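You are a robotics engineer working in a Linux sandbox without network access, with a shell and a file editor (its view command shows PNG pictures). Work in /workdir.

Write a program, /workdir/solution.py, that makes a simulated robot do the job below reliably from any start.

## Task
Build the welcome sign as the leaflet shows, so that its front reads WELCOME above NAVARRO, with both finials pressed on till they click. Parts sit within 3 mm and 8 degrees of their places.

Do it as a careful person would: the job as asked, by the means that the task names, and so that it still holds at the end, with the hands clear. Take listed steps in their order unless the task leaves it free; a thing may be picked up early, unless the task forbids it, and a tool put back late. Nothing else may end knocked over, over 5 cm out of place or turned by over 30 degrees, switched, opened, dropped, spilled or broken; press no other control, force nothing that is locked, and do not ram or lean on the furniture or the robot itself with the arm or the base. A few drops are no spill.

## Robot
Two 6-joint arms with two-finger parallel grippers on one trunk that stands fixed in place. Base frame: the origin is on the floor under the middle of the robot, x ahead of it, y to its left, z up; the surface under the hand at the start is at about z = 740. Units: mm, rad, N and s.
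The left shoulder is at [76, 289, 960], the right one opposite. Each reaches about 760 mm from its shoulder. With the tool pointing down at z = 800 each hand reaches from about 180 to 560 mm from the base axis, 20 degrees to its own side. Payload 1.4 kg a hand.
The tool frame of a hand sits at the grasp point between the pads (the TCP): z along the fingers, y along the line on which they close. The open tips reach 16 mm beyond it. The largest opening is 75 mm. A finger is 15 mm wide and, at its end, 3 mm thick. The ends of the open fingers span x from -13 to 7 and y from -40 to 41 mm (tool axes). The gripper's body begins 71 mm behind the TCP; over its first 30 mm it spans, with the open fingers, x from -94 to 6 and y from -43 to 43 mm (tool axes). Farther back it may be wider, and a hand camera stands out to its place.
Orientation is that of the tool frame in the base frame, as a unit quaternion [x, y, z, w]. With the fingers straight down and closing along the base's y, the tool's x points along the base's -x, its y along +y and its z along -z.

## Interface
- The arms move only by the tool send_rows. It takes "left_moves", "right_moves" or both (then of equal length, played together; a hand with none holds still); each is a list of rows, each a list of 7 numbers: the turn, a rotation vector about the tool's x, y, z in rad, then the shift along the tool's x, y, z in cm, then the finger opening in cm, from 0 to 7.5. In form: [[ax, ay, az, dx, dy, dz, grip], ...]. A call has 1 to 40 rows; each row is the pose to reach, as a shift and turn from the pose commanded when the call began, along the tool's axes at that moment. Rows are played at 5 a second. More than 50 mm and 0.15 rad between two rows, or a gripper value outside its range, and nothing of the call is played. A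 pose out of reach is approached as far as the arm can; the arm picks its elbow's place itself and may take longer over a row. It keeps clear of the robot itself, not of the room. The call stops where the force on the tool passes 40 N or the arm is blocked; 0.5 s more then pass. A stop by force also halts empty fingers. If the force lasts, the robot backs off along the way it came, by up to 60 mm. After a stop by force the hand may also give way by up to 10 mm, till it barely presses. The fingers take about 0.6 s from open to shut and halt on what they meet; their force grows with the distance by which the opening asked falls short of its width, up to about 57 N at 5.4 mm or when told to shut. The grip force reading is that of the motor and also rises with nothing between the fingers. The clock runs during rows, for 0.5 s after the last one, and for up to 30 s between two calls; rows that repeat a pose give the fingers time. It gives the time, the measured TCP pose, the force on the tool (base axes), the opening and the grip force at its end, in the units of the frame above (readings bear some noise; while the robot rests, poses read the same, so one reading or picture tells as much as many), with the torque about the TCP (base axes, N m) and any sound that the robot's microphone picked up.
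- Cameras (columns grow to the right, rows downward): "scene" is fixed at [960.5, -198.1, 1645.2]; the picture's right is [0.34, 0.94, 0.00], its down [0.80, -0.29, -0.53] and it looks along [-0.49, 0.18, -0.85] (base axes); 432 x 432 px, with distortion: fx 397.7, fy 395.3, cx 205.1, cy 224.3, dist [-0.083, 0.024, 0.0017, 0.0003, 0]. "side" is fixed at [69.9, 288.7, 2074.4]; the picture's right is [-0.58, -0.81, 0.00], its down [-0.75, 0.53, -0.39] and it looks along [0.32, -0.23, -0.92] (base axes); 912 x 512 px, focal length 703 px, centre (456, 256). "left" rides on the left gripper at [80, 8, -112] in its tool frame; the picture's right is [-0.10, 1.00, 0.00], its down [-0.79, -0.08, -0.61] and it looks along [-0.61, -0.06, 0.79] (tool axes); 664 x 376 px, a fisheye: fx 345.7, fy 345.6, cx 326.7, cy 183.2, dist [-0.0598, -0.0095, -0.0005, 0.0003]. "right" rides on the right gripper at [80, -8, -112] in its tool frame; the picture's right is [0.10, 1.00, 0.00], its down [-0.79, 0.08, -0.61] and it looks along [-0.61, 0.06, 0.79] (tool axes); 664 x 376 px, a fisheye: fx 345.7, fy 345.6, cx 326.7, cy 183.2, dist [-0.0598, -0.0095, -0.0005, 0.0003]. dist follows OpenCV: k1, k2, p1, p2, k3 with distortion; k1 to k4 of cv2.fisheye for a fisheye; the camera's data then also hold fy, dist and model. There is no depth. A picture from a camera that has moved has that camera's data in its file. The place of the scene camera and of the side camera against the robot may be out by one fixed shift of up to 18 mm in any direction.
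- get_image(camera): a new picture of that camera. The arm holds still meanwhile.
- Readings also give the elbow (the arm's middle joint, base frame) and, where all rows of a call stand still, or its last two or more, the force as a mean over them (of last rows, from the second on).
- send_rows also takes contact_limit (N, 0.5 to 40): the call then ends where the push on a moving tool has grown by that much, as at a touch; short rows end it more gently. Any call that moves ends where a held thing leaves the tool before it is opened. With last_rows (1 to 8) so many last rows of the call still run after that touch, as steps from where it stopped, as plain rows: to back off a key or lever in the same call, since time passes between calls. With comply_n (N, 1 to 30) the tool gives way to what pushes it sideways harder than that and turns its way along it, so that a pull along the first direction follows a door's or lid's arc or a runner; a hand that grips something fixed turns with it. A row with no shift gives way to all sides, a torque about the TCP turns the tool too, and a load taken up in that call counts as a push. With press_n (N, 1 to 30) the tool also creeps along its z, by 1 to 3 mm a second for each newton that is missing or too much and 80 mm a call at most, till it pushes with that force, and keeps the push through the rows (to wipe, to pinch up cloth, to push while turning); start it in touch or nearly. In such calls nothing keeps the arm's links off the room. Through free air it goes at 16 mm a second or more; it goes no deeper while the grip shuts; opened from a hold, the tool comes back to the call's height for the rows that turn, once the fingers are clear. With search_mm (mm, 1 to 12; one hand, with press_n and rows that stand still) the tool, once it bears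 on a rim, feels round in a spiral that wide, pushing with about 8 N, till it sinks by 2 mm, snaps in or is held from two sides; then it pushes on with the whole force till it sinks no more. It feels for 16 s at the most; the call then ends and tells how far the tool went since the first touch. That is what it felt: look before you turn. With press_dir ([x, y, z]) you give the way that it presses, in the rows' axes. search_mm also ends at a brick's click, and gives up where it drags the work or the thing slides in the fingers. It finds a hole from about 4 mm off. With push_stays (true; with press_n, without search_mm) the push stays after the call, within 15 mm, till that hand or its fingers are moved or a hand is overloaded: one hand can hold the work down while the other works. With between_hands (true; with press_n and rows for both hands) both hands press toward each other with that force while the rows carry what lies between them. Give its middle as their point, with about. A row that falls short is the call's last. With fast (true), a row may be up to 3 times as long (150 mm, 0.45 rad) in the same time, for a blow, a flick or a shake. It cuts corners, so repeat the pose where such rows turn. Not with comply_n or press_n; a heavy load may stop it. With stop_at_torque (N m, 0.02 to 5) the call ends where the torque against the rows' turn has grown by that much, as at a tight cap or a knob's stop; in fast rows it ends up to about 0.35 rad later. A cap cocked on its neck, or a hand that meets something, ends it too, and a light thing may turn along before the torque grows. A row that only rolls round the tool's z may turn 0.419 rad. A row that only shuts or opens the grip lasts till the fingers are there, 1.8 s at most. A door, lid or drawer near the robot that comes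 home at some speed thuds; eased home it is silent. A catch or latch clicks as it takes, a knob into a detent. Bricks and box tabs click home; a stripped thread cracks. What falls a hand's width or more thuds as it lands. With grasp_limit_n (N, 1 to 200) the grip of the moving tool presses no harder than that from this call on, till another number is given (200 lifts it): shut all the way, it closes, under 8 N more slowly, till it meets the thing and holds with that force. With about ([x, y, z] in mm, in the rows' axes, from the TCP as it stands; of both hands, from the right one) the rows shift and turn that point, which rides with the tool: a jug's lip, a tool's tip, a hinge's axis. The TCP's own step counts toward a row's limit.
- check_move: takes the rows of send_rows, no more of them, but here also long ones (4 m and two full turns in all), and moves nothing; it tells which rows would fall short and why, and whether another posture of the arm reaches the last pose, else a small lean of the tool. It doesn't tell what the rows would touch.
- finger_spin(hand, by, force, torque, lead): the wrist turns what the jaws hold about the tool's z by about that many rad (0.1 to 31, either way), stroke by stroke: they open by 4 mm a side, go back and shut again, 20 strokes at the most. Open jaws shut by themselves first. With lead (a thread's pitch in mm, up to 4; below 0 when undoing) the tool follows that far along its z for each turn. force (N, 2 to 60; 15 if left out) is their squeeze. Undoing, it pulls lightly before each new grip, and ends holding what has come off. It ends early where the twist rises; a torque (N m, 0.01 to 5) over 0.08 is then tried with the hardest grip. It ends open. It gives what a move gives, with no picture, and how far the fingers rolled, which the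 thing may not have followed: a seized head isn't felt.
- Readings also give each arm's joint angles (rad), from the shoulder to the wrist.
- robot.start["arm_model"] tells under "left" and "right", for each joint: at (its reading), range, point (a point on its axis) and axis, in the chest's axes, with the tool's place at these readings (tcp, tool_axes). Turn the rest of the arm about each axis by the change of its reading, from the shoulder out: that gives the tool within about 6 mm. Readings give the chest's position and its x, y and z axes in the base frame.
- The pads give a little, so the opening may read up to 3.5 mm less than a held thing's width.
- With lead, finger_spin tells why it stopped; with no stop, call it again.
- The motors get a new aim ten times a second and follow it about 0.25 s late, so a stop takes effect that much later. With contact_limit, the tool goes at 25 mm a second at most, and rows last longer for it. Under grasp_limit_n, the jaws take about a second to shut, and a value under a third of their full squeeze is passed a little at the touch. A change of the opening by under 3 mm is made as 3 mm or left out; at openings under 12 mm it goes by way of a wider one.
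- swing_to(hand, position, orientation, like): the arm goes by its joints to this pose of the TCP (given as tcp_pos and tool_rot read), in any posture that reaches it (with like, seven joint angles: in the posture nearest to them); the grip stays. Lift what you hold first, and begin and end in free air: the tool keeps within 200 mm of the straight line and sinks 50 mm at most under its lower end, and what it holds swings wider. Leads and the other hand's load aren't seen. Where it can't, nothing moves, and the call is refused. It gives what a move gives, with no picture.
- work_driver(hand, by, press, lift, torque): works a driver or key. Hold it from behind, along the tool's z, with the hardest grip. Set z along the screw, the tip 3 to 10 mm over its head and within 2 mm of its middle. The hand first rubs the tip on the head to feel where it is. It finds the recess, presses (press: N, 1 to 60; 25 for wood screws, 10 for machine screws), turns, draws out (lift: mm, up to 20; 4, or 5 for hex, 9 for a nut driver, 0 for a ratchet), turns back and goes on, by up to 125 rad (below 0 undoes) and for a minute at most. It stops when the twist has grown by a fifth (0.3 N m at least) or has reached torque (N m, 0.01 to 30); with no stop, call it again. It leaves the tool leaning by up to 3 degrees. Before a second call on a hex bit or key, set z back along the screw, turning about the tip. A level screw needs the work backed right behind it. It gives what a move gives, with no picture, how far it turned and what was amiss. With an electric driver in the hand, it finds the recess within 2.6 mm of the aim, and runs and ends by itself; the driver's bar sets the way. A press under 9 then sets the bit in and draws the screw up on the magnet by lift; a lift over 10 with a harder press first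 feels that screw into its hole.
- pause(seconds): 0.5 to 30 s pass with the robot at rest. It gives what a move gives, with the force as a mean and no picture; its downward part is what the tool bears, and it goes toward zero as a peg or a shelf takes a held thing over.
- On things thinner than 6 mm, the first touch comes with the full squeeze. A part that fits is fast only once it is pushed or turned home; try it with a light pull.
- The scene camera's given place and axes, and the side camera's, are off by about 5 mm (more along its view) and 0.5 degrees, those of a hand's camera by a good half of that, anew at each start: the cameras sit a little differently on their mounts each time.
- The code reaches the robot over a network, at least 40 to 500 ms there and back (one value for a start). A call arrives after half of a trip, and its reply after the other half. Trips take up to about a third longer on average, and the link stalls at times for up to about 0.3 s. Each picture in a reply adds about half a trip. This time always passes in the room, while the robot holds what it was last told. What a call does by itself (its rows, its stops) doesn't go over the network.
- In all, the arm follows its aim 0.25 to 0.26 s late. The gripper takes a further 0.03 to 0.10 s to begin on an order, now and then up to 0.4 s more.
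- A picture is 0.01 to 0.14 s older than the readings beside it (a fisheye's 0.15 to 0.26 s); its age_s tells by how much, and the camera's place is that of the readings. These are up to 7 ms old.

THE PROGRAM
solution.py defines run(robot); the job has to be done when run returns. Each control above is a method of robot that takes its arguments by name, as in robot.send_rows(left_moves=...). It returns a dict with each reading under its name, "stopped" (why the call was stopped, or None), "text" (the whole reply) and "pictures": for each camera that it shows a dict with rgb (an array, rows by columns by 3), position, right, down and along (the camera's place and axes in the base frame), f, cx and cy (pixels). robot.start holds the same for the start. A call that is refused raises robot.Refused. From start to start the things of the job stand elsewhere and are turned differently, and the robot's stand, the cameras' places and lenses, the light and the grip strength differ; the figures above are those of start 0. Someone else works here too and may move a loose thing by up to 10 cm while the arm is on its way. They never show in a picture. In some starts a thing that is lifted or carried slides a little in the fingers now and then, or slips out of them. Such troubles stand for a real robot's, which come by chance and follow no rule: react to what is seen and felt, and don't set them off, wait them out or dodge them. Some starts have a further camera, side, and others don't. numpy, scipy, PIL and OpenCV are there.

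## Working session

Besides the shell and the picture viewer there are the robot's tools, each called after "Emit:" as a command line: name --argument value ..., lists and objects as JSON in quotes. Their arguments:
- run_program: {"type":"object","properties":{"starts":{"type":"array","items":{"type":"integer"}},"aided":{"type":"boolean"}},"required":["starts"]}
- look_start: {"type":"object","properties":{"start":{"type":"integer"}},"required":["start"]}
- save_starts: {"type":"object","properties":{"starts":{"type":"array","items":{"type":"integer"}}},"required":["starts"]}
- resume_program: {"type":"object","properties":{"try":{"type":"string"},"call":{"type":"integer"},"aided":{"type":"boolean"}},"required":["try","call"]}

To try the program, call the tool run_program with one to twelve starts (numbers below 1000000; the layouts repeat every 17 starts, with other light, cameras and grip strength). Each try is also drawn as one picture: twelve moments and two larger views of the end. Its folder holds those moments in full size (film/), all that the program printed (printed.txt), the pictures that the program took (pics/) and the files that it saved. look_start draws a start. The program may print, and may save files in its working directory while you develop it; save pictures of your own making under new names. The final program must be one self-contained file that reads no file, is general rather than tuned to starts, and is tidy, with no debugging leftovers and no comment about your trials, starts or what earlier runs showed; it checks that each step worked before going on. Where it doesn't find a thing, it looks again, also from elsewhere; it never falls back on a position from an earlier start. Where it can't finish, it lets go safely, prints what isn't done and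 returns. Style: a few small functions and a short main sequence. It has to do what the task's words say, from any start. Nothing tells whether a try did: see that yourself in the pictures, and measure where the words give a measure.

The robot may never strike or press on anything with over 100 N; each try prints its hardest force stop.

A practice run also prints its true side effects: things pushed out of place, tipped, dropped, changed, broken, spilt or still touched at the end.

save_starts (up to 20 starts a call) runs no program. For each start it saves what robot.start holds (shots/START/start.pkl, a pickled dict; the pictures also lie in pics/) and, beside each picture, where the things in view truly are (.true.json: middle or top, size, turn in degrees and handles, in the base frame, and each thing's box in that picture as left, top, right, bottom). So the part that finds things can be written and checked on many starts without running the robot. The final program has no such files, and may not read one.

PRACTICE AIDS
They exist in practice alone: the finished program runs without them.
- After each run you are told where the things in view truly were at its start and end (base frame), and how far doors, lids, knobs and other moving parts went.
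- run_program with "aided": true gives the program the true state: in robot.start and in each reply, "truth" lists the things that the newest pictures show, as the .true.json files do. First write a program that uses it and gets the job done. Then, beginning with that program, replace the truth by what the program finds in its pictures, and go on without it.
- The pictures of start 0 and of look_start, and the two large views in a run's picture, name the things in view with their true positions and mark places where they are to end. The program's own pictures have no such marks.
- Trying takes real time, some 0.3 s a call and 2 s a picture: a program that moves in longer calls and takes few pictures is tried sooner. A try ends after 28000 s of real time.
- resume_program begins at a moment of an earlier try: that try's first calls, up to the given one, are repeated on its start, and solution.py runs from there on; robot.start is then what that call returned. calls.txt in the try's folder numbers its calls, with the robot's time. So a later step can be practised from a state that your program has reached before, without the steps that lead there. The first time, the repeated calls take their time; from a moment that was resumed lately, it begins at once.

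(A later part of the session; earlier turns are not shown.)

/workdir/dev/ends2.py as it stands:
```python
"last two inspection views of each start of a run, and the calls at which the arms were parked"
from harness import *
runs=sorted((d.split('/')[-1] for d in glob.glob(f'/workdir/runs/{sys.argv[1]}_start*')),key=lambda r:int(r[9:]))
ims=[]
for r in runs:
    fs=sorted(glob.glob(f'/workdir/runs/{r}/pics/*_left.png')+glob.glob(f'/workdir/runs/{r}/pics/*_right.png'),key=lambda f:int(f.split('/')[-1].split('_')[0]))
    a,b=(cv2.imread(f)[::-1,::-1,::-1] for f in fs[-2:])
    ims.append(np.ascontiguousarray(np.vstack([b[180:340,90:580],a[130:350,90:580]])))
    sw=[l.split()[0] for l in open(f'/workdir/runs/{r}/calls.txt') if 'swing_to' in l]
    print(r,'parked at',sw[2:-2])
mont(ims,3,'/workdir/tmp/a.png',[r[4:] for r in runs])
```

Emit:
run_program --starts '[133,134,135,136,137,138,139,140,141]'

```text
start 133: the program ran to its end; ended at 1615 s after 596 calls; force stops 0; side effects: none; picture: runs/054_start133/film.png
truly, at the start (base frame, mm): sign base middle [615.0, 53.0, 753.0], turned -79.0 degrees; sign post middle [643.0, 364.0, 808.0], turned -89.0 degrees; sign post middle [645.0, 294.0, 808.0], turned -89.0 degrees; letter rail middle [427.0, -16.0, 751.0], turned -77.0 degrees; letter block middle [537.0, -304.0, 763.0], turned -78.0 degrees; letter block middle [455.0, 323.0, 763.0], turned -84.0 degrees; letter block middle [527.0, -253.0, 763.0], turned -98.0 degrees; letter block middle [545.0, 391.0, 763.0], turned -61.0 degrees; letter block middle [612.0, -168.0, 763.0], turned -99.0 degrees; letter block middle [477.0, 249.0, 763.0], turned -92.0 degrees; letter block middle [404.0, -230.0, 763.0], turned -69.0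 degrees; letter block middle [553.0, 463.0, 763.0], turned -122.0 degrees; letter block middle [532.0, -159.0, 763.0], turned -96.0 degrees; letter block middle [376.0, 410.0, 763.0], turned -125.0 degrees; letter block middle [559.0, 310.0, 763.0], turned -55.0 degrees; letter block middle [456.0, -262.0, 763.0], turned -100.0 degrees
truly, at the end (base frame, mm): sign base middle [451.0, 38.0, 753.0], turned -89.0 degrees; sign post middle [481.0, 189.0, 808.0], turned -89.0 degrees; sign post middle [488.0, -111.0, 808.0], turned -179.0 degrees; letter rail middle [484.0, 38.0, 843.0], turned -89.0 degrees; letter block middle [481.0, 152.0, 865.0], turned -88.0 degrees; letter block middle [482.0, 114.0, 865.0], turned -89.0 degrees; letter block middle [483.0, 76.0, 865.0], turned -89.0 degrees; letter block middle [484.0, 39.0, 865.0], turned -89.0 degrees; letter block middle [420.0, -77.0, 777.0], turned -89.0 degrees; letter block middle [486.0, -38.0, 865.0], turned -90.0 degrees; letter block middle [486.0, -76.0, 865.0], turned -89.0 degrees; letter block middle [414.0, 152.0, 777.0], turned -89.0 degrees; letter block middle [416.0, 38.0, 777.0], turned -89.0 degrees; letter block middle [416.0, 76.0, 777.0], turned -89.0 degrees; letter block middle [415.0, 114.0, 777.0], turned -89.0 degrees; letter block middle [419.0, -38.0, 777.0], turned -90.0 degrees
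The sign is built.

start 134: the program ran to its end; ended at 1256 s after 544 calls; force stops 0; side effects: none; picture: runs/054_start134/film.png
truly, at the start (base frame, mm): sign base middle [524.0, -51.0, 753.0], turned -70.0 degrees; sign post middle [629.0, 274.0, 808.0], turned -96.0 degrees; sign post middle [622.0, 205.0, 808.0], turned -96.0 degrees; letter rail middle [315.0, -64.0, 751.0], turned -79.0 degrees; letter block middle [346.0, -342.0, 763.0], turned -127.0 degrees; letter block middle [343.0, 250.0, 763.0], turned -84.0 degrees; letter block middle [289.0, -330.0, 763.0], turned -99.0 degrees; letter block middle [322.0, 179.0, 763.0], turned -85.0 degrees; letter block middle [507.0, -265.0, 763.0], turned -72.0 degrees; letter block middle [473.0, 168.0, 763.0], turned -62.0 degrees; letter block middle [514.0, -373.0, 763.0], turned -75.0 degrees; letter block middle [437.0, 380.0, 763.0], turned -84.0 degrees; letter block middle [416.0, -334.0, 763.0], turned -119.0 degrees; letter block middle [405.0, 250.0, 763.0], turned -121.0 degrees; letter block middle [517.0, 216.0, 763.0], turned -66.0 degrees; letter block middle [380.0, -269.0, 763.0], turned -69.0 degrees
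truly, at the end (base frame, mm): sign base middle [446.0, -50.0, 753.0], turned -89.0 degrees; sign post middle [477.0, 100.0, 808.0], turned -179.0 degrees; sign post middle [482.0, -200.0, 808.0], turned 91.0 degrees; letter rail middle [479.0, -49.0, 843.0], turned -89.0 degrees; letter block middle [477.0, 64.0, 865.0], turned -88.0 degrees; letter block middle [478.0, 26.0, 865.0], turned -89.0 degrees; letter block middle [479.0, -12.0, 865.0], turned -89.0 degrees; letter block middle [480.0, -49.0, 865.0], turned -89.0 degrees; letter block middle [414.0, -165.0, 777.0], turned -89.0 degrees; letter block middle [481.0, -125.0, 865.0], turned -89.0 degrees; letter block middle [482.0, -163.0, 865.0], turned -89.0 degrees; letter block middle [410.0, 63.0, 777.0], turned -91.0 degrees; letter block middle [412.0, -51.0, 777.0], turned -91.0 degrees; letter block middle [411.0, -13.0, 777.0], turned -89.0 degrees; letter block middle [410.0, 25.0, 777.0], turned -90.0 degrees; letter block middle [413.0, -127.0, 777.0], turned -89.0 degrees
The sign is built.

start 135: the program ran to its end; ended at 1408 s after 550 calls; force stops 0; side effects: none; picture: runs/054_start135/film.png
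truly, at the start (base frame, mm): sign base middle [575.0, -18.0, 753.0], turned -85.0 degrees; sign post middle [642.0, 349.0, 808.0], turned -76.0 degrees; sign post middle [659.0, 281.0, 808.0], turned -76.0 degrees; letter rail middle [399.0, -40.0, 751.0], turned -107.0 degrees; letter block middle [621.0, -358.0, 763.0], turned -79.0 degrees; letter block middle [573.0, 377.0, 763.0], turned -84.0 degrees; letter block middle [399.0, -314.0, 763.0], turned -114.0 degrees; letter block middle [401.0, 197.0, 763.0], turned -67.0 degrees; letter block middle [559.0, -255.0, 763.0], turned -91.0 degrees; letter block middle [492.0, 203.0, 763.0], turned -100.0 degrees; letter block middle [375.0, -262.0, 763.0], turned -110.0 degrees; letter block middle [517.0, 360.0, 763.0], turned -62.0 degrees; letter block middle [486.0, -363.0, 763.0], turned -92.0 degrees; letter block middle [399.0, 265.0, 763.0], turned -127.0 degrees; letter block middle [565.0, 317.0, 763.0], turned -104.0 degrees; letter block middle [564.0, -306.0, 763.0], turned -101.0 degrees
truly, at the end (base frame, mm): sign base middle [444.0, -6.0, 753.0], turned -89.0 degrees; sign post middle [473.0, 145.0, 808.0], turned -178.0 degrees; sign post middle [481.0, -155.0, 808.0], turned -178.0 degrees; letter rail middle [477.0, -5.0, 843.0], turned -89.0 degrees; letter block middle [474.0, 109.0, 865.0], turned -89.0 degrees; letter block middle [475.0, 71.0, 865.0], turned -88.0 degrees; letter block middle [476.0, 33.0, 865.0], turned -89.0 degrees; letter block middle [477.0, -5.0, 865.0], turned -89.0 degrees; letter block middle [413.0, -121.0, 777.0], turned -88.0 degrees; letter block middle [480.0, -80.0, 865.0], turned -89.0 degrees; letter block middle [480.0, -119.0, 865.0], turned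 -88.0 degrees; letter block middle [407.0, 107.0, 777.0], turned -90.0 degrees; letter block middle [410.0, -7.0, 777.0], turned -90.0 degrees; letter block middle [409.0, 32.0, 777.0], turned -89.0 degrees; letter block middle [408.0, 69.0, 777.0], turned -90.0 degrees; letter block middle [412.0, -82.0, 777.0], turned -89.0 degrees
The sign is built.

start 136: the program ran to its end; ended at 1407 s after 549 calls; force stops 0; side effects: none; picture: runs/054_start136/film.png
truly, at the start (base frame, mm): sign base middle [576.0, 4.0, 753.0], turned -97.0 degrees; sign post middle [619.0, 319.0, 808.0], turned -104.0 degrees; sign post middle [602.0, 251.0, 808.0], turned -104.0 degrees; letter rail middle [365.0, -38.0, 751.0], turned -82.0 degrees; letter block middle [603.0, -322.0, 763.0], turned -83.0 degrees; letter block middle [514.0, 339.0, 763.0], turned -91.0 degrees; letter block middle [373.0, -401.0, 763.0], turned -73.0 degrees; letter block middle [320.0, 264.0, 763.0], turned -58.0 degrees; letter block middle [454.0, -175.0, 763.0], turned -63.0 degrees; letter block middle [503.0, 218.0, 763.0], turned -69.0 degrees; letter block middle [463.0, -269.0, 763.0], turned -80.0 degrees; letter block middle [464.0, 428.0, 763.0], turned -89.0 degrees; letter block middle [513.0, -247.0, 763.0], turned -61.0 degrees; letter block middle [375.0, 314.0, 763.0], turned -112.0 degrees; letter block middle [495.0, 284.0, 763.0], turned -103.0 degrees; letter block middle [583.0, -238.0, 763.0], turned -108.0 degrees
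truly, at the end (base frame, mm): sign base middle [454.0, 0.0, 753.0], turned -79.0 degrees; sign post middle [459.0, 154.0, 808.0], turned -79.0 degrees; sign post middle [515.0, -141.0, 808.0], turned -169.0 degrees; letter rail middle [486.0, 6.0, 843.0], turned -79.0 degrees; letter block middle [465.0, 118.0, 865.0], turned -80.0 degrees; letter block middle [473.0, 81.0, 865.0], turned -80.0 degrees; letter block middle [479.0, 43.0, 865.0], turned -80.0 degrees; letter block middle [487.0, 6.0, 865.0], turned -79.0 degrees; letter block middle [442.0, -119.0, 777.0], turned -78.0 degrees; letter block middle [501.0, -68.0, 865.0], turned -79.0 degrees; letter block middle [508.0, -106.0, 865.0], turned -79.0 degrees; letter block middle [399.0, 106.0, 777.0], turned -81.0 degrees; letter block middle [420.0, -6.0, 777.0], turned -80.0 degrees; letter block middle [414.0, 32.0, 777.0], turned -79.0 degrees; letter block middle [406.0, 69.0, 777.0], turned -81.0 degrees; letter block middle [435.0, -81.0, 777.0], turned -79.0 degrees
The sign is built.

start 137: the program ran to its end; ended at 1296 s after 547 calls; force stops 0; side effects: none; picture: runs/054_start137/film.png
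truly, at the start (base frame, mm): sign base middle [529.0, 46.0, 753.0], turned -99.0 degrees; sign post middle [614.0, 416.0, 808.0], turned -90.0 degrees; sign post middle [614.0, 346.0, 808.0], turned -90.0 degrees; letter rail middle [382.0, 47.0, 751.0], turned -90.0 degrees; letter block middle [566.0, -339.0, 763.0], turned -112.0 degrees; letter block middle [530.0, 390.0, 763.0], turned -101.0 degrees; letter block middle [377.0, -264.0, 763.0], turned -71.0 degrees; letter block middle [405.0, 404.0, 763.0], turned -80.0 degrees; letter block middle [650.0, -85.0, 763.0], turned -64.0 degrees; letter block middle [618.0, 266.0, 763.0], turned -115.0 degrees; letter block middle [479.0, -226.0, 763.0], turned -105.0 degrees; letter block middle [484.0, 355.0, 763.0], turned -59.0 degrees; letter block middle [459.0, -300.0, 763.0], turned -62.0 degrees; letter block middle [320.0, 376.0, 763.0], turned -97.0 degrees; letter block middle [508.0, 272.0, 763.0], turned -93.0 degrees; letter block middle [649.0, -222.0, 763.0], turned -134.0 degrees
truly, at the end (base frame, mm): sign base middle [448.0, 15.0, 753.0], turned -88.0 degrees; sign post middle [476.0, 166.0, 808.0], turned -88.0 degrees; sign post middle [488.0, -134.0, 808.0], turned -178.0 degrees; letter rail middle [482.0, 16.0, 843.0], turned -88.0 degrees; letter block middle [477.0, 130.0, 865.0], turned -88.0 degrees; letter block middle [479.0, 92.0, 865.0], turned -88.0 degrees; letter block middle [480.0, 54.0, 865.0], turned -88.0 degrees; letter block middle [482.0, 16.0, 865.0], turned -88.0 degrees; letter block middle [419.0, -101.0, 777.0], turned -87.0 degrees; letter block middle [485.0, -60.0, 865.0], turned -88.0 degrees; letter block middle [486.0, -98.0, 865.0], turned -87.0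 degrees; letter block middle [410.0, 128.0, 777.0], turned -89.0 degrees; letter block middle [414.0, 14.0, 777.0], turned -90.0 degrees; letter block middle [413.0, 52.0, 777.0], turned -88.0 degrees; letter block middle [411.0, 90.0, 777.0], turned -89.0 degrees; letter block middle [418.0, -62.0, 777.0], turned -88.0 degrees
The sign is built.

start 138: the program ran to its end; ended at 1252 s after 540 calls; force stops 0; side effects: none; picture: runs/054_start138/film.png
truly, at the start (base frame, mm): sign base middle [505.0, 11.0, 753.0], turned -94.0 degrees; sign post middle [674.0, 288.0, 808.0], turned -66.0 degrees; sign post middle [703.0, 224.0, 808.0], turned -66.0 degrees; letter rail middle [375.0, 4.0, 751.0], turned -98.0 degrees; letter block middle [560.0, -369.0, 763.0], turned -114.0 degrees; letter block middle [505.0, 347.0, 763.0], turned -71.0 degrees; letter block middle [446.0, -428.0, 763.0], turned -63.0 degrees; letter block middle [402.0, 257.0, 763.0], turned -87.0 degrees; letter block middle [616.0, -173.0, 763.0], turned -83.0 degrees; letter block middle [485.0, 234.0, 763.0], turned -107.0 degrees; letter block middle [442.0, -274.0, 763.0], turned -107.0 degrees; letter block middle [578.0, 342.0, 763.0], turned -123.0 degrees; letter block middle [538.0, -226.0, 763.0], turned -61.0 degrees; letter block middle [324.0, 246.0, 763.0], turned -118.0 degrees; letter block middle [521.0, 292.0, 763.0], turned -61.0 degrees; letter block middle [444.0, -220.0, 763.0], turned -118.0 degrees
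truly, at the end (base frame, mm): sign base middle [438.0, 0.0, 753.0], turned -90.0 degrees; sign post middle [472.0, 150.0, 808.0], turned -90.0 degrees; sign post middle [473.0, -150.0, 808.0], turned -180.0 degrees; letter rail middle [472.0, 0.0, 843.0], turned -90.0 degrees; letter block middle [471.0, 115.0, 865.0], turned -90.0 degrees; letter block middle [472.0, 77.0, 865.0], turned -90.0 degrees; letter block middle [472.0, 39.0, 865.0], turned -90.0 degrees; letter block middle [472.0, 1.0, 865.0], turned -90.0 degrees; letter block middle [405.0, -115.0, 777.0], turned -90.0 degrees; letter block middle [472.0, -76.0, 865.0], turned -90.0 degrees; letter block middle [472.0, -114.0, 865.0], turned -89.0 degrees; letter block middle [404.0, 114.0, 777.0], turned -90.0 degrees; letter block middle [405.0, 0.0, 777.0], turned -92.0 degrees; letter block middle [405.0, 38.0, 777.0], turned -90.0 degrees; letter block middle [404.0, 76.0, 777.0], turned -91.0 degrees; letter block middle [405.0, -76.0, 777.0], turned -91.0 degrees
The sign is built.

start 139: the program ran to its end; ended at 1301 s after 537 calls; force stops 0; side effects: none; picture: runs/054_start139/film.png
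truly, at the start (base frame, mm): sign base middle [518.0, -51.0, 753.0], turned -94.0 degrees; sign post middle [567.0, 251.0, 808.0], turned -97.0 degrees; sign post middle [558.0, 182.0, 808.0], turned -97.0 degrees; letter rail middle [337.0, -97.0, 751.0], turned -102.0 degrees; letter block middle [583.0, -372.0, 763.0], turned -100.0 degrees; letter block middle [434.0, 279.0, 763.0], turned -109.0 degrees; letter block middle [330.0, -460.0, 763.0], turned -110.0 degrees; letter block middle [275.0, 141.0, 763.0], turned -55.0 degrees; letter block middle [428.0, -291.0, 763.0], turned -78.0 degrees; letter block middle [437.0, 197.0, 763.0], turned -86.0 degrees; letter block middle [258.0, -282.0, 763.0], turned -74.0 degrees; letter block middle [374.0, 379.0, 763.0], turned -117.0 degrees; letter block middle [398.0, -348.0, 763.0], turned -90.0 degrees; letter block middle [297.0, 307.0, 763.0], turned -105.0 degrees; letter block middle [485.0, 236.0, 763.0], turned -66.0 degrees; letter block middle [526.0, -309.0, 763.0], turned -122.0 degrees
truly, at the end (base frame, mm): sign base middle [453.0, -40.0, 753.0], turned -90.0 degrees; sign post middle [487.0, 109.0, 808.0], turned -90.0 degrees; sign post middle [487.0, -191.0, 808.0], turned -180.0 degrees; letter rail middle [487.0, -40.0, 843.0], turned -90.0 degrees; letter block middle [487.0, 74.0, 865.0], turned -90.0 degrees; letter block middle [487.0, 36.0, 865.0], turned -90.0 degrees; letter block middle [487.0, -2.0, 865.0], turned -90.0 degrees; letter block middle [487.0, -40.0, 865.0], turned -90.0 degrees; letter block middle [419.0, -155.0, 777.0], turned -90.0 degrees; letter block middle [487.0, -116.0, 865.0], turned -90.0 degrees; letter block middle [486.0, -154.0, 865.0],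 turned -89.0 degrees; letter block middle [419.0, 74.0, 777.0], turned -91.0 degrees; letter block middle [419.0, -40.0, 777.0], turned -92.0 degrees; letter block middle [419.0, -2.0, 777.0], turned -90.0 degrees; letter block middle [419.0, 36.0, 777.0], turned -91.0 degrees; letter block middle [419.0, -116.0, 777.0], turned -90.0 degrees
The sign is built.

start 140: the program ran to its end; ended at 1427 s after 541 calls; force stops 0; side effects: none; picture: runs/054_start140/film.png
truly, at the start (base frame, mm): sign base middle [425.0, -18.0, 753.0], turned -93.0 degrees; sign post middle [585.0, 338.0, 808.0], turned -86.0 degrees; sign post middle [590.0, 268.0, 808.0], turned -86.0 degrees; letter rail middle [297.0, -21.0, 751.0], turned -94.0 degrees; letter block middle [304.0, -343.0, 763.0], turned -89.0 degrees; letter block middle [485.0, 238.0, 763.0], turned -127.0 degrees; letter block middle [225.0, -257.0, 763.0], turned -74.0 degrees; letter block middle [380.0, 276.0, 763.0], turned -86.0 degrees; letter block middle [557.0, -255.0, 763.0], turned -88.0 degrees; letter block middle [440.0, 224.0, 763.0], turned -78.0 degrees; letter block middle [430.0, -245.0, 763.0], turned -109.0 degrees; letter block middle [426.0, 348.0, 763.0], turned -118.0 degrees; letter block middle [479.0, -278.0, 763.0], turned -80.0 degrees; letter block middle [271.0, 289.0, 763.0], turned -83.0 degrees; letter block middle [554.0, 184.0, 763.0], turned -67.0 degrees; letter block middle [445.0, -329.0, 763.0], turned -94.0 degrees
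truly, at the end (base frame, mm): sign base middle [421.0, -19.0, 753.0], turned -93.0 degrees; sign post middle [463.0, 129.0, 808.0], turned -93.0 degrees; sign post middle [448.0, -171.0, 808.0], turned -93.0 degrees; letter rail middle [455.0, -20.0, 843.0], turned -93.0 degrees; letter block middle [461.0, 93.0, 865.0], turned -93.0 degrees; letter block middle [459.0, 56.0, 865.0], turned -93.0 degrees; letter block middle [457.0, 18.0, 865.0], turned -93.0 degrees; letter block middle [456.0, -20.0, 865.0], turned -93.0 degrees; letter block middle [382.0, -131.0, 777.0], turned -93.0 degrees; letter block middle [452.0, -96.0, 865.0], turned -93.0 degrees; letter block middle [449.0, -135.0, 865.0], turned -93.0 degrees; letter block middle [393.0, 97.0, 777.0], turned -93.0 degrees; letter block middle [387.0, -17.0, 777.0], turned -94.0 degrees; letter block middle [390.0, 21.0, 777.0], turned -93.0 degrees; letter block middle [392.0, 59.0, 777.0], turned -94.0 degrees; letter block middle [384.0, -93.0, 777.0], turned -94.0 degrees
The sign is built.

start 141: the program ran to its end; ended at 1540 s after 566 calls; force stops 0; side effects: none; picture: runs/054_start141/film.png
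truly, at the start (base frame, mm): sign base middle [559.0, 114.0, 753.0], turned -92.0 degrees; sign post middle [758.0, 407.0, 808.0], turned -61.0 degrees; sign post middle [792.0, 346.0, 808.0], turned -61.0 degrees; letter rail middle [418.0, 37.0, 751.0], turned -74.0 degrees; letter block middle [529.0, -286.0, 763.0], turned -56.0 degrees; letter block middle [611.0, 392.0, 763.0], turned -78.0 degrees; letter block middle [531.0, -341.0, 763.0], turned -105.0 degrees; letter block middle [469.0, 286.0, 763.0], turned -94.0 degrees; letter block middle [532.0, -153.0, 763.0], turned -78.0 degrees; letter block middle [663.0, 295.0, 763.0], turned -75.0 degrees; letter block middle [443.0, -182.0, 763.0], turned -103.0 degrees; letter block middle [452.0, 422.0, 763.0], turned -90.0 degrees; letter block middle [450.0, -237.0, 763.0], turned -76.0 degrees; letter block middle [480.0, 476.0, 763.0], turned -81.0 degrees; letter block middle [444.0, 363.0, 763.0], turned -85.0 degrees; letter block middle [654.0, -155.0, 763.0], turned -126.0 degrees
truly, at the end (base frame, mm): sign base middle [447.0, 45.0, 753.0], turned -95.0 degrees; sign post middle [470.0, -107.0, 808.0], turned 176.0 degrees; sign post middle [493.0, 192.0, 808.0], turned -95.0 degrees; letter rail middle [482.0, 43.0, 843.0], turned -95.0 degrees; letter block middle [491.0, 156.0, 865.0], turned -94.0 degrees; letter block middle [487.0, 118.0, 865.0], turned -94.0 degrees; letter block middle [485.0, 81.0, 865.0], turned -95.0 degrees; letter block middle [482.0, 43.0, 865.0], turned -95.0 degrees; letter block middle [405.0, -66.0, 777.0], turned -94.0 degrees; letter block middle [476.0, -33.0, 865.0], turned -95.0 degrees; letter block middle [472.0, -71.0, 865.0], turned -95.0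 degrees; letter block middle [423.0, 162.0, 777.0], turned -94.0 degrees; letter block middle [414.0, 48.0, 777.0], turned -96.0 degrees; letter block middle [417.0, 86.0, 777.0], turned -95.0 degrees; letter block middle [419.0, 124.0, 777.0], turned -95.0 degrees; letter block middle [408.0, -28.0, 777.0], turned -95.0 degrees
The sign is built.
```

```bash
cd /workdir/dev; python3 ends2.py 054; for d in ../runs/054_start*; do echo $d; cat $d/printed.txt | head -20; done
```

```text
054_start133 parked at ['214', '216']
054_start134 parked at ['386', '388']
054_start135 parked at []
054_start136 parked at ['300', '302']
054_start137 parked at []
054_start138 parked at []
054_start139 parked at ['304', '306']
054_start140 parked at []
054_start141 parked at []
../runs/054_start133
The sign is built.
../runs/054_start134
The sign is built.
../runs/054_start135
The sign is built.
../runs/054_start136
The sign is built.
../runs/054_start137
The sign is built.
../runs/054_start138
The sign is built.
../runs/054_start139
The sign is built.
../runs/054_start140
The sign is built.
../runs/054_start141
The sign is built.
```

View /workdir/tmp/a.png

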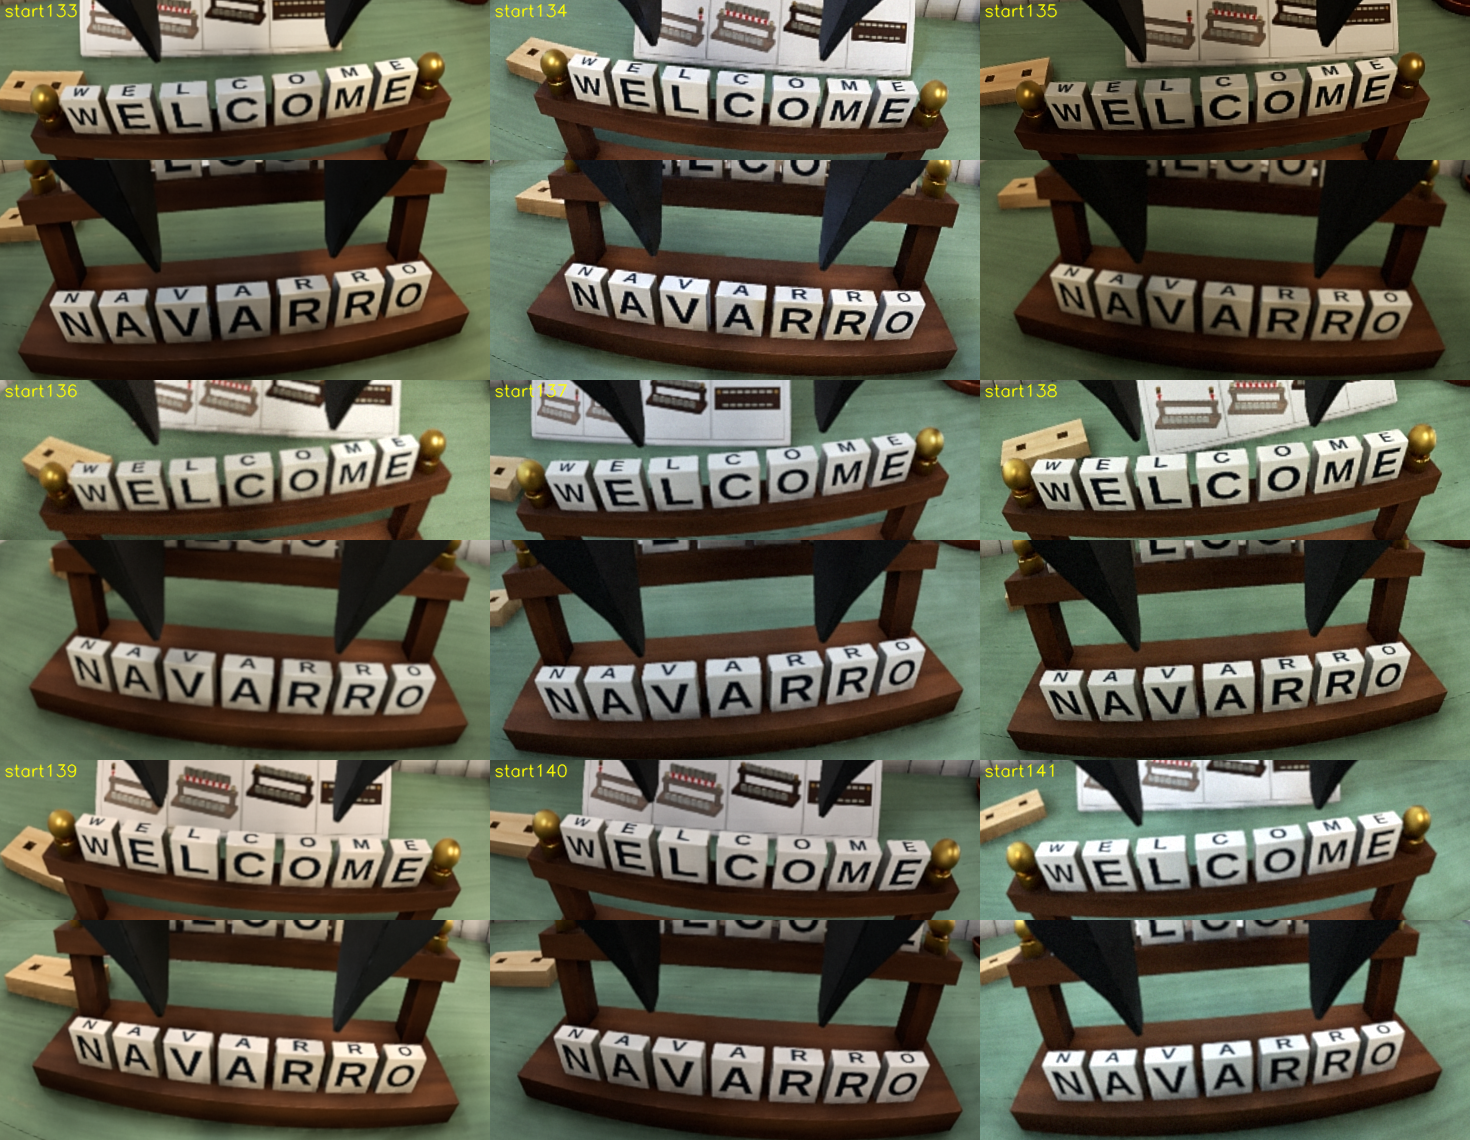

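Emit:
run_program --starts '[142,143,144,145,146,147,148,149]'

```text
start 142: the program crashed; ended at 1740 s after 695 calls; force stops 0; side effects: none; picture: runs/055_start142/film.png
truly, at the start (base frame, mm): sign base middle [534.0, 100.0, 753.0], turned -80.0 degrees; sign post middle [706.0, 401.0, 808.0], turned -65.0 degrees; sign post middle [735.0, 338.0, 808.0], turned -65.0 degrees; letter rail middle [369.0, 12.0, 751.0], turned -95.0 degrees; letter block middle [606.0, -282.0, 763.0], turned -58.0 degrees; letter block middle [598.0, 350.0, 763.0], turned -59.0 degrees; letter block middle [476.0, -289.0, 763.0], turned -82.0 degrees; letter block middle [301.0, 385.0, 763.0], turned -101.0 degrees; letter block middle [482.0, -133.0, 763.0], turned -80.0 degrees; letter block middle [539.0, 326.0, 763.0], turned -53.0 degrees; letter block middle [565.0, -184.0, 763.0], turned -102.0 degrees; letter block middle [601.0, 458.0, 763.0], turned -124.0 degrees; letter block middle [432.0, -264.0, 763.0], turned -96.0 degrees; letter block middle [444.0, 486.0, 763.0], turned -63.0 degrees; letter block middle [510.0, 385.0, 763.0], turned -105.0 degrees; letter block middle [566.0, -116.0, 763.0], turned -120.0 degrees
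truly, at the end (base frame, mm): sign base middle [470.0, 82.0, 753.0], turned -89.0 degrees; sign post middle [501.0, 232.0, 808.0], turned -179.0 degrees; sign post middle [506.0, -68.0, 808.0], turned -179.0 degrees; letter rail middle [503.0, 82.0, 843.0], turned -89.0 degrees; letter block middle [501.0, 196.0, 865.0], turned -89.0 degrees; letter block middle [502.0, 158.0, 865.0], turned -90.0 degrees; letter block middle [413.0, 362.0, 763.0], turned -158.0 degrees; letter block middle [369.0, 71.0, 763.0], turned -107.0 degrees; letter block middle [437.0, -33.0, 777.0], turned -89.0 degrees; letter block middle [504.0, 6.0, 865.0], turned -89.0 degrees; letter block middle [504.0, -32.0, 865.0], turned -90.0 degrees; letter block middle [434.0, 196.0, 777.0], turned -90.0 degrees; letter block middle [436.0, 82.0, 777.0], turned -91.0 degrees; letter block middle [436.0, 120.0, 777.0], turned -89.0 degrees; letter block middle [435.0, 158.0, 777.0], turned -89.0 degrees; letter block middle [438.0, 6.0, 777.0], turned -89.0 degrees
Traceback (most recent call last):
  File "solution.py", line 2100, in run
    assemble(scene)
    ~~~~~~~~^^^^^^^
  File "solution.py", line 2078, in assemble
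    advance(scene)
    ~~~~~~~^^^^^^^
  File "solution.py", line 2003, in advance
    route = route_to(scene, loose, host.pose @ local)
  File "solution.py", line 1598, in route_to
    return min(routes, key=lambda route: route.total)
ValueError: min() iterable argument is empty

start 143: the program ran to its end; ended at 1239 s after 517 calls; force stops 0; side effects: none; picture: runs/055_start143/film.png
truly, at the start (base frame, mm): sign base middle [555.0, 49.0, 753.0], turned -107.0 degrees; sign post middle [593.0, 404.0, 808.0], turned -94.0 degrees; sign post middle [589.0, 334.0, 808.0], turned -94.0 degrees; letter rail middle [382.0, 17.0, 751.0], turned -88.0 degrees; letter block middle [480.0, -305.0, 763.0], turned -60.0 degrees; letter block middle [486.0, 386.0, 763.0], turned -100.0 degrees; letter block middle [454.0, -386.0, 763.0], turned -94.0 degrees; letter block middle [381.0, 317.0, 763.0], turned -67.0 degrees; letter block middle [558.0, -180.0, 763.0], turned -92.0 degrees; letter block middle [483.0, 267.0, 763.0], turned -97.0 degrees; letter block middle [402.0, -239.0, 763.0], turned -92.0 degrees; letter block middle [482.0, 476.0, 763.0], turned -93.0 degrees; letter block middle [562.0, -304.0, 763.0], turned -76.0 degrees; letter block middle [435.0, 385.0, 763.0], turned -122.0 degrees; letter block middle [520.0, 291.0, 763.0], turned -94.0 degrees; letter block middle [468.0, -209.0, 763.0], turned -102.0 degrees
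truly, at the end (base frame, mm): sign base middle [441.0, 12.0, 753.0], turned -87.0 degrees; sign post middle [468.0, 163.0, 808.0], turned -87.0 degrees; sign post middle [482.0, -136.0, 808.0], turned -177.0 degrees; letter rail middle [475.0, 14.0, 843.0], turned -87.0 degrees; letter block middle [469.0, 128.0, 865.0], turned -87.0 degrees; letter block middle [472.0, 90.0, 865.0], turned -87.0 degrees; letter block middle [473.0, 52.0, 865.0], turned -87.0 degrees; letter block middle [475.0, 14.0, 865.0], turned -88.0 degrees; letter block middle [412.0, -103.0, 777.0], turned -87.0 degrees; letter block middle [479.0, -61.0, 865.0], turned -87.0 degrees; letter block middle [480.0, -100.0, 865.0], turned -88.0 degrees; letter block middle [403.0, 125.0, 777.0], turned -88.0 degrees; letter block middle [407.0, 11.0, 777.0], turned -89.0 degrees; letter block middle [406.0, 49.0, 777.0], turned -88.0 degrees; letter block middle [404.0, 87.0, 777.0], turned -89.0 degrees; letter block middle [411.0, -65.0, 777.0], turned -87.0 degrees
The sign is built.

start 144: the program ran to its end; ended at 1293 s after 532 calls; force stops 0; side effects: none; picture: runs/055_start144/film.png
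truly, at the start (base frame, mm): sign base middle [602.0, 49.0, 753.0], turned -80.0 degrees; sign post middle [642.0, 396.0, 808.0], turned -94.0 degrees; sign post middle [638.0, 326.0, 808.0], turned -94.0 degrees; letter rail middle [446.0, 10.0, 751.0], turned -100.0 degrees; letter block middle [571.0, -325.0, 763.0], turned -126.0 degrees; letter block middle [548.0, 403.0, 763.0], turned -79.0 degrees; letter block middle [406.0, -228.0, 763.0], turned -62.0 degrees; letter block middle [489.0, 360.0, 763.0], turned -107.0 degrees; letter block middle [553.0, -198.0, 763.0], turned -122.0 degrees; letter block middle [532.0, 266.0, 763.0], turned -79.0 degrees; letter block middle [485.0, -226.0, 763.0], turned -126.0 degrees; letter block middle [438.0, 464.0, 763.0], turned -59.0 degrees; letter block middle [476.0, -301.0, 763.0], turned -78.0 degrees; letter block middle [434.0, 331.0, 763.0], turned -64.0 degrees; letter block middle [552.0, 342.0, 763.0], turned -92.0 degrees; letter block middle [615.0, -184.0, 763.0], turned -80.0 degrees
truly, at the end (base frame, mm): sign base middle [456.0, 11.0, 753.0], turned -88.0 degrees; sign post middle [496.0, -138.0, 808.0], turned -177.0 degrees; sign post middle [483.0, 162.0, 808.0], turned -87.0 degrees; letter rail middle [489.0, 13.0, 843.0], turned -87.0 degrees; letter block middle [484.0, 127.0, 865.0], turned -87.0 degrees; letter block middle [486.0, 89.0, 865.0], turned -87.0 degrees; letter block middle [488.0, 51.0, 865.0], turned -87.0 degrees; letter block middle [489.0, 13.0, 865.0], turned -88.0 degrees; letter block middle [427.0, -105.0, 777.0], turned -87.0 degrees; letter block middle [493.0, -63.0, 865.0], turned -88.0 degrees; letter block middle [495.0, -101.0, 865.0], turned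 -87.0 degrees; letter block middle [417.0, 124.0, 777.0], turned -89.0 degrees; letter block middle [422.0, 10.0, 777.0], turned -89.0 degrees; letter block middle [420.0, 48.0, 777.0], turned -89.0 degrees; letter block middle [419.0, 86.0, 777.0], turned -89.0 degrees; letter block middle [426.0, -66.0, 777.0], turned -88.0 degrees
The sign is built.

start 145: the program ran to its end; ended at 1136 s after 504 calls; force stops 0; side effects: none; picture: runs/055_start145/film.png
truly, at the start (base frame, mm): sign base middle [567.0, 38.0, 753.0], turned -74.0 degrees; sign post middle [617.0, 367.0, 808.0], turned -97.0 degrees; sign post middle [608.0, 298.0, 808.0], turned -97.0 degrees; letter rail middle [367.0, 99.0, 751.0], turned -85.0 degrees; letter block middle [499.0, -323.0, 763.0], turned -124.0 degrees; letter block middle [477.0, 429.0, 763.0], turned -103.0 degrees; letter block middle [375.0, -282.0, 763.0], turned -105.0 degrees; letter block middle [358.0, 351.0, 763.0], turned -123.0 degrees; letter block middle [482.0, -203.0, 763.0], turned -111.0 degrees; letter block middle [495.0, 253.0, 763.0], turned -100.0 degrees; letter block middle [561.0, -199.0, 763.0], turned -112.0 degrees; letter block middle [541.0, 422.0, 763.0], turned -106.0 degrees; letter block middle [436.0, -329.0, 763.0], turned -112.0 degrees; letter block middle [419.0, 444.0, 763.0], turned -105.0 degrees; letter block middle [447.0, 371.0, 763.0], turned -121.0 degrees; letter block middle [410.0, -212.0, 763.0], turned -101.0 degrees
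truly, at the end (base frame, mm): sign base middle [482.0, 8.0, 753.0], turned -88.0 degrees; sign post middle [510.0, 159.0, 808.0], turned -88.0 degrees; sign post middle [521.0, -141.0, 808.0], turned -177.0 degrees; letter rail middle [515.0, 10.0, 843.0], turned -88.0 degrees; letter block middle [510.0, 124.0, 865.0], turned -88.0 degrees; letter block middle [513.0, 86.0, 865.0], turned -88.0 degrees; letter block middle [514.0, 48.0, 865.0], turned -88.0 degrees; letter block middle [515.0, 10.0, 865.0], turned -88.0 degrees; letter block middle [452.0, -108.0, 777.0], turned -88.0 degrees; letter block middle [518.0, -66.0, 865.0], turned -88.0 degrees; letter block middle [519.0, -104.0, 865.0], turned -88.0 degrees; letter block middle [444.0, 121.0, 777.0], turned -90.0 degrees; letter block middle [447.0, 7.0, 777.0], turned -89.0 degrees; letter block middle [447.0, 45.0, 777.0], turned -88.0 degrees; letter block middle [445.0, 83.0, 777.0], turned -88.0 degrees; letter block middle [451.0, -69.0, 777.0], turned -89.0 degrees
The sign is built.

start 146: the program ran to its end; ended at 1484 s after 615 calls; force stops 0; side effects: none; picture: runs/055_start146/film.png
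truly, at the start (base frame, mm): sign base middle [525.0, 108.0, 753.0], turned -99.0 degrees; sign post middle [614.0, 427.0, 808.0], turned -97.0 degrees; sign post middle [606.0, 357.0, 808.0], turned -97.0 degrees; letter rail middle [391.0, -3.0, 751.0], turned -92.0 degrees; letter block middle [569.0, -246.0, 763.0], turned -56.0 degrees; letter block middle [473.0, 453.0, 763.0], turned -88.0 degrees; letter block middle [469.0, -316.0, 763.0], turned -118.0 degrees; letter block middle [355.0, 366.0, 763.0], turned -116.0 degrees; letter block middle [618.0, -111.0, 763.0], turned -115.0 degrees; letter block middle [404.0, 262.0, 763.0], turned -123.0 degrees; letter block middle [553.0, -146.0, 763.0], turned -68.0 degrees; letter block middle [525.0, 509.0, 763.0], turned -108.0 degrees; letter block middle [492.0, -118.0, 763.0], turned -78.0 degrees; letter block middle [324.0, 435.0, 763.0], turned -62.0 degrees; letter block middle [522.0, 325.0, 763.0], turned -77.0 degrees; letter block middle [524.0, -249.0, 763.0], turned -110.0 degrees
truly, at the end (base frame, mm): sign base middle [447.0, 23.0, 753.0], turned -89.0 degrees; sign post middle [477.0, 174.0, 808.0], turned -179.0 degrees; sign post middle [485.0, -126.0, 808.0], turned -178.0 degrees; letter rail middle [481.0, 25.0, 843.0], turned -89.0 degrees; letter block middle [478.0, 139.0, 865.0], turned -89.0 degrees; letter block middle [479.0, 101.0, 865.0], turned -89.0 degrees; letter block middle [480.0, 63.0, 865.0], turned -89.0 degrees; letter block middle [481.0, 25.0, 865.0], turned -89.0 degrees; letter block middle [416.0, -91.0, 777.0], turned -89.0 degrees; letter block middle [483.0, -51.0, 865.0], turned -89.0 degrees; letter block middle [484.0, -89.0, 865.0], turned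 -88.0 degrees; letter block middle [411.0, 137.0, 777.0], turned -90.0 degrees; letter block middle [413.0, 23.0, 777.0], turned -90.0 degrees; letter block middle [413.0, 61.0, 777.0], turned -89.0 degrees; letter block middle [411.0, 99.0, 777.0], turned -90.0 degrees; letter block middle [416.0, -53.0, 777.0], turned -89.0 degrees
The sign is built.

start 147: the program ran to its end; ended at 1336 s after 555 calls; force stops 0; side effects: none; picture: runs/055_start147/film.png
truly, at the start (base frame, mm): sign base middle [474.0, -74.0, 753.0], turned -89.0 degrees; sign post middle [690.0, 257.0, 808.0], turned -101.0 degrees; sign post middle [676.0, 188.0, 808.0], turned -101.0 degrees; letter rail middle [331.0, -89.0, 751.0], turned -100.0 degrees; letter block middle [527.0, -355.0, 763.0], turned -67.0 degrees; letter block middle [347.0, 294.0, 763.0], turned -63.0 degrees; letter block middle [389.0, -457.0, 763.0], turned -109.0 degrees; letter block middle [396.0, 262.0, 763.0], turned -113.0 degrees; letter block middle [581.0, -193.0, 763.0], turned -110.0 degrees; letter block middle [571.0, 160.0, 763.0], turned -93.0 degrees; letter block middle [294.0, -297.0, 763.0], turned -68.0 degrees; letter block middle [475.0, 355.0, 763.0], turned -79.0 degrees; letter block middle [416.0, -403.0, 763.0], turned -119.0 degrees; letter block middle [353.0, 235.0, 763.0], turned -98.0 degrees; letter block middle [396.0, 133.0, 763.0], turned -117.0 degrees; letter block middle [430.0, -337.0, 763.0], turned -56.0 degrees
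truly, at the end (base frame, mm): sign base middle [469.0, -75.0, 753.0], turned -90.0 degrees; sign post middle [503.0, 75.0, 808.0], turned -90.0 degrees; sign post middle [503.0, -225.0, 808.0], turned -180.0 degrees; letter rail middle [503.0, -75.0, 843.0], turned -90.0 degrees; letter block middle [503.0, 39.0, 865.0], turned -90.0 degrees; letter block middle [504.0, 1.0, 865.0], turned -90.0 degrees; letter block middle [503.0, -37.0, 865.0], turned -90.0 degrees; letter block middle [503.0, -75.0, 865.0], turned -90.0 degrees; letter block middle [435.0, -189.0, 777.0], turned -90.0 degrees; letter block middle [503.0, -150.0, 865.0], turned -90.0 degrees; letter block middle [503.0, -189.0, 865.0], turned -90.0 degrees; letter block middle [436.0, 39.0, 777.0], turned -91.0 degrees; letter block middle [435.0, -75.0, 777.0], turned -92.0 degrees; letter block middle [436.0, -37.0, 777.0], turned -91.0 degrees; letter block middle [436.0, 1.0, 777.0], turned -92.0 degrees; letter block middle [436.0, -151.0, 777.0], turned -90.0 degrees
The sign is built.

start 148: the program ran to its end; ended at 1449 s after 555 calls; force stops 0; side effects: none; picture: runs/055_start148/film.png
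truly, at the start (base frame, mm): sign base middle [573.0, -14.0, 753.0], turned -74.0 degrees; sign post middle [623.0, 353.0, 808.0], turned -104.0 degrees; sign post middle [606.0, 285.0, 808.0], turned -104.0 degrees; letter rail middle [378.0, -53.0, 751.0], turned -101.0 degrees; letter block middle [644.0, -240.0, 763.0], turned -82.0 degrees; letter block middle [477.0, 372.0, 763.0], turned -81.0 degrees; letter block middle [563.0, -446.0, 763.0], turned -94.0 degrees; letter block middle [578.0, 205.0, 763.0], turned -72.0 degrees; letter block middle [496.0, -230.0, 763.0], turned -91.0 degrees; letter block middle [528.0, 199.0, 763.0], turned -89.0 degrees; letter block middle [443.0, -259.0, 763.0], turned -112.0 degrees; letter block middle [429.0, 326.0, 763.0], turned -90.0 degrees; letter block middle [431.0, -381.0, 763.0], turned -55.0 degrees; letter block middle [355.0, 336.0, 763.0], turned -69.0 degrees; letter block middle [419.0, 193.0, 763.0], turned -110.0 degrees; letter block middle [393.0, -262.0, 763.0], turned -124.0 degrees
truly, at the end (base frame, mm): sign base middle [445.0, -26.0, 753.0], turned -91.0 degrees; sign post middle [482.0, 123.0, 808.0], turned 179.0 degrees; sign post middle [476.0, -177.0, 808.0], turned 179.0 degrees; letter rail middle [479.0, -26.0, 843.0], turned -91.0 degrees; letter block middle [481.0, 88.0, 865.0], turned -91.0 degrees; letter block middle [480.0, 50.0, 865.0], turned -91.0 degrees; letter block middle [479.0, 12.0, 865.0], turned -92.0 degrees; letter block middle [479.0, -26.0, 865.0], turned -91.0 degrees; letter block middle [408.0, -139.0, 777.0], turned -90.0 degrees; letter block middle [478.0, -102.0, 865.0], turned -91.0 degrees; letter block middle [476.0, -140.0, 865.0], turned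 -90.0 degrees; letter block middle [413.0, 89.0, 777.0], turned -93.0 degrees; letter block middle [411.0, -25.0, 777.0], turned -93.0 degrees; letter block middle [412.0, 13.0, 777.0], turned -91.0 degrees; letter block middle [412.0, 51.0, 777.0], turned -93.0 degrees; letter block middle [409.0, -101.0, 777.0], turned -91.0 degrees
The sign is built.

start 149: the program ran to its end; ended at 1450 s after 588 calls; force stops 0; side effects: none; picture: runs/055_start149/film.png
truly, at the start (base frame, mm): sign base middle [493.0, 96.0, 753.0], turned -90.0 degrees; sign post middle [647.0, 456.0, 808.0], turned -106.0 degrees; sign post middle [627.0, 388.0, 808.0], turned -106.0 degrees; letter rail middle [394.0, 7.0, 751.0], turned -90.0 degrees; letter block middle [620.0, -277.0, 763.0], turned -87.0 degrees; letter block middle [480.0, 340.0, 763.0], turned -95.0 degrees; letter block middle [384.0, -241.0, 763.0], turned -113.0 degrees; letter block middle [329.0, 332.0, 763.0], turned -114.0 degrees; letter block middle [542.0, -117.0, 763.0], turned -125.0 degrees; letter block middle [623.0, 262.0, 763.0], turned -71.0 degrees; letter block middle [464.0, -146.0, 763.0], turned -126.0 degrees; letter block middle [501.0, 446.0, 763.0], turned -123.0 degrees; letter block middle [435.0, -245.0, 763.0], turned -71.0 degrees; letter block middle [431.0, 414.0, 763.0], turned -60.0 degrees; letter block middle [525.0, 332.0, 763.0], turned -78.0 degrees; letter block middle [646.0, -225.0, 763.0], turned -94.0 degrees
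truly, at the end (base frame, mm): sign base middle [490.0, 95.0, 753.0], turned -90.0 degrees; sign post middle [524.0, 245.0, 808.0], turned -90.0 degrees; sign post middle [523.0, -55.0, 808.0], turned 180.0 degrees; letter rail middle [523.0, 96.0, 843.0], turned -90.0 degrees; letter block middle [524.0, 210.0, 865.0], turned -90.0 degrees; letter block middle [524.0, 172.0, 865.0], turned -90.0 degrees; letter block middle [523.0, 133.0, 865.0], turned -90.0 degrees; letter block middle [523.0, 96.0, 865.0], turned -90.0 degrees; letter block middle [455.0, -19.0, 777.0], turned -91.0 degrees; letter block middle [523.0, 20.0, 865.0], turned -90.0 degrees; letter block middle [522.0, -19.0, 865.0], turned -90.0 degrees; letter block middle [456.0, 210.0, 777.0], turned -92.0 degrees; letter block middle [455.0, 96.0, 777.0], turned -91.0 degrees; letter block middle [456.0, 134.0, 777.0], turned -91.0 degrees; letter block middle [456.0, 172.0, 777.0], turned -90.0 degrees; letter block middle [456.0, 20.0, 777.0], turned -90.0 degrees
The sign is built.
```

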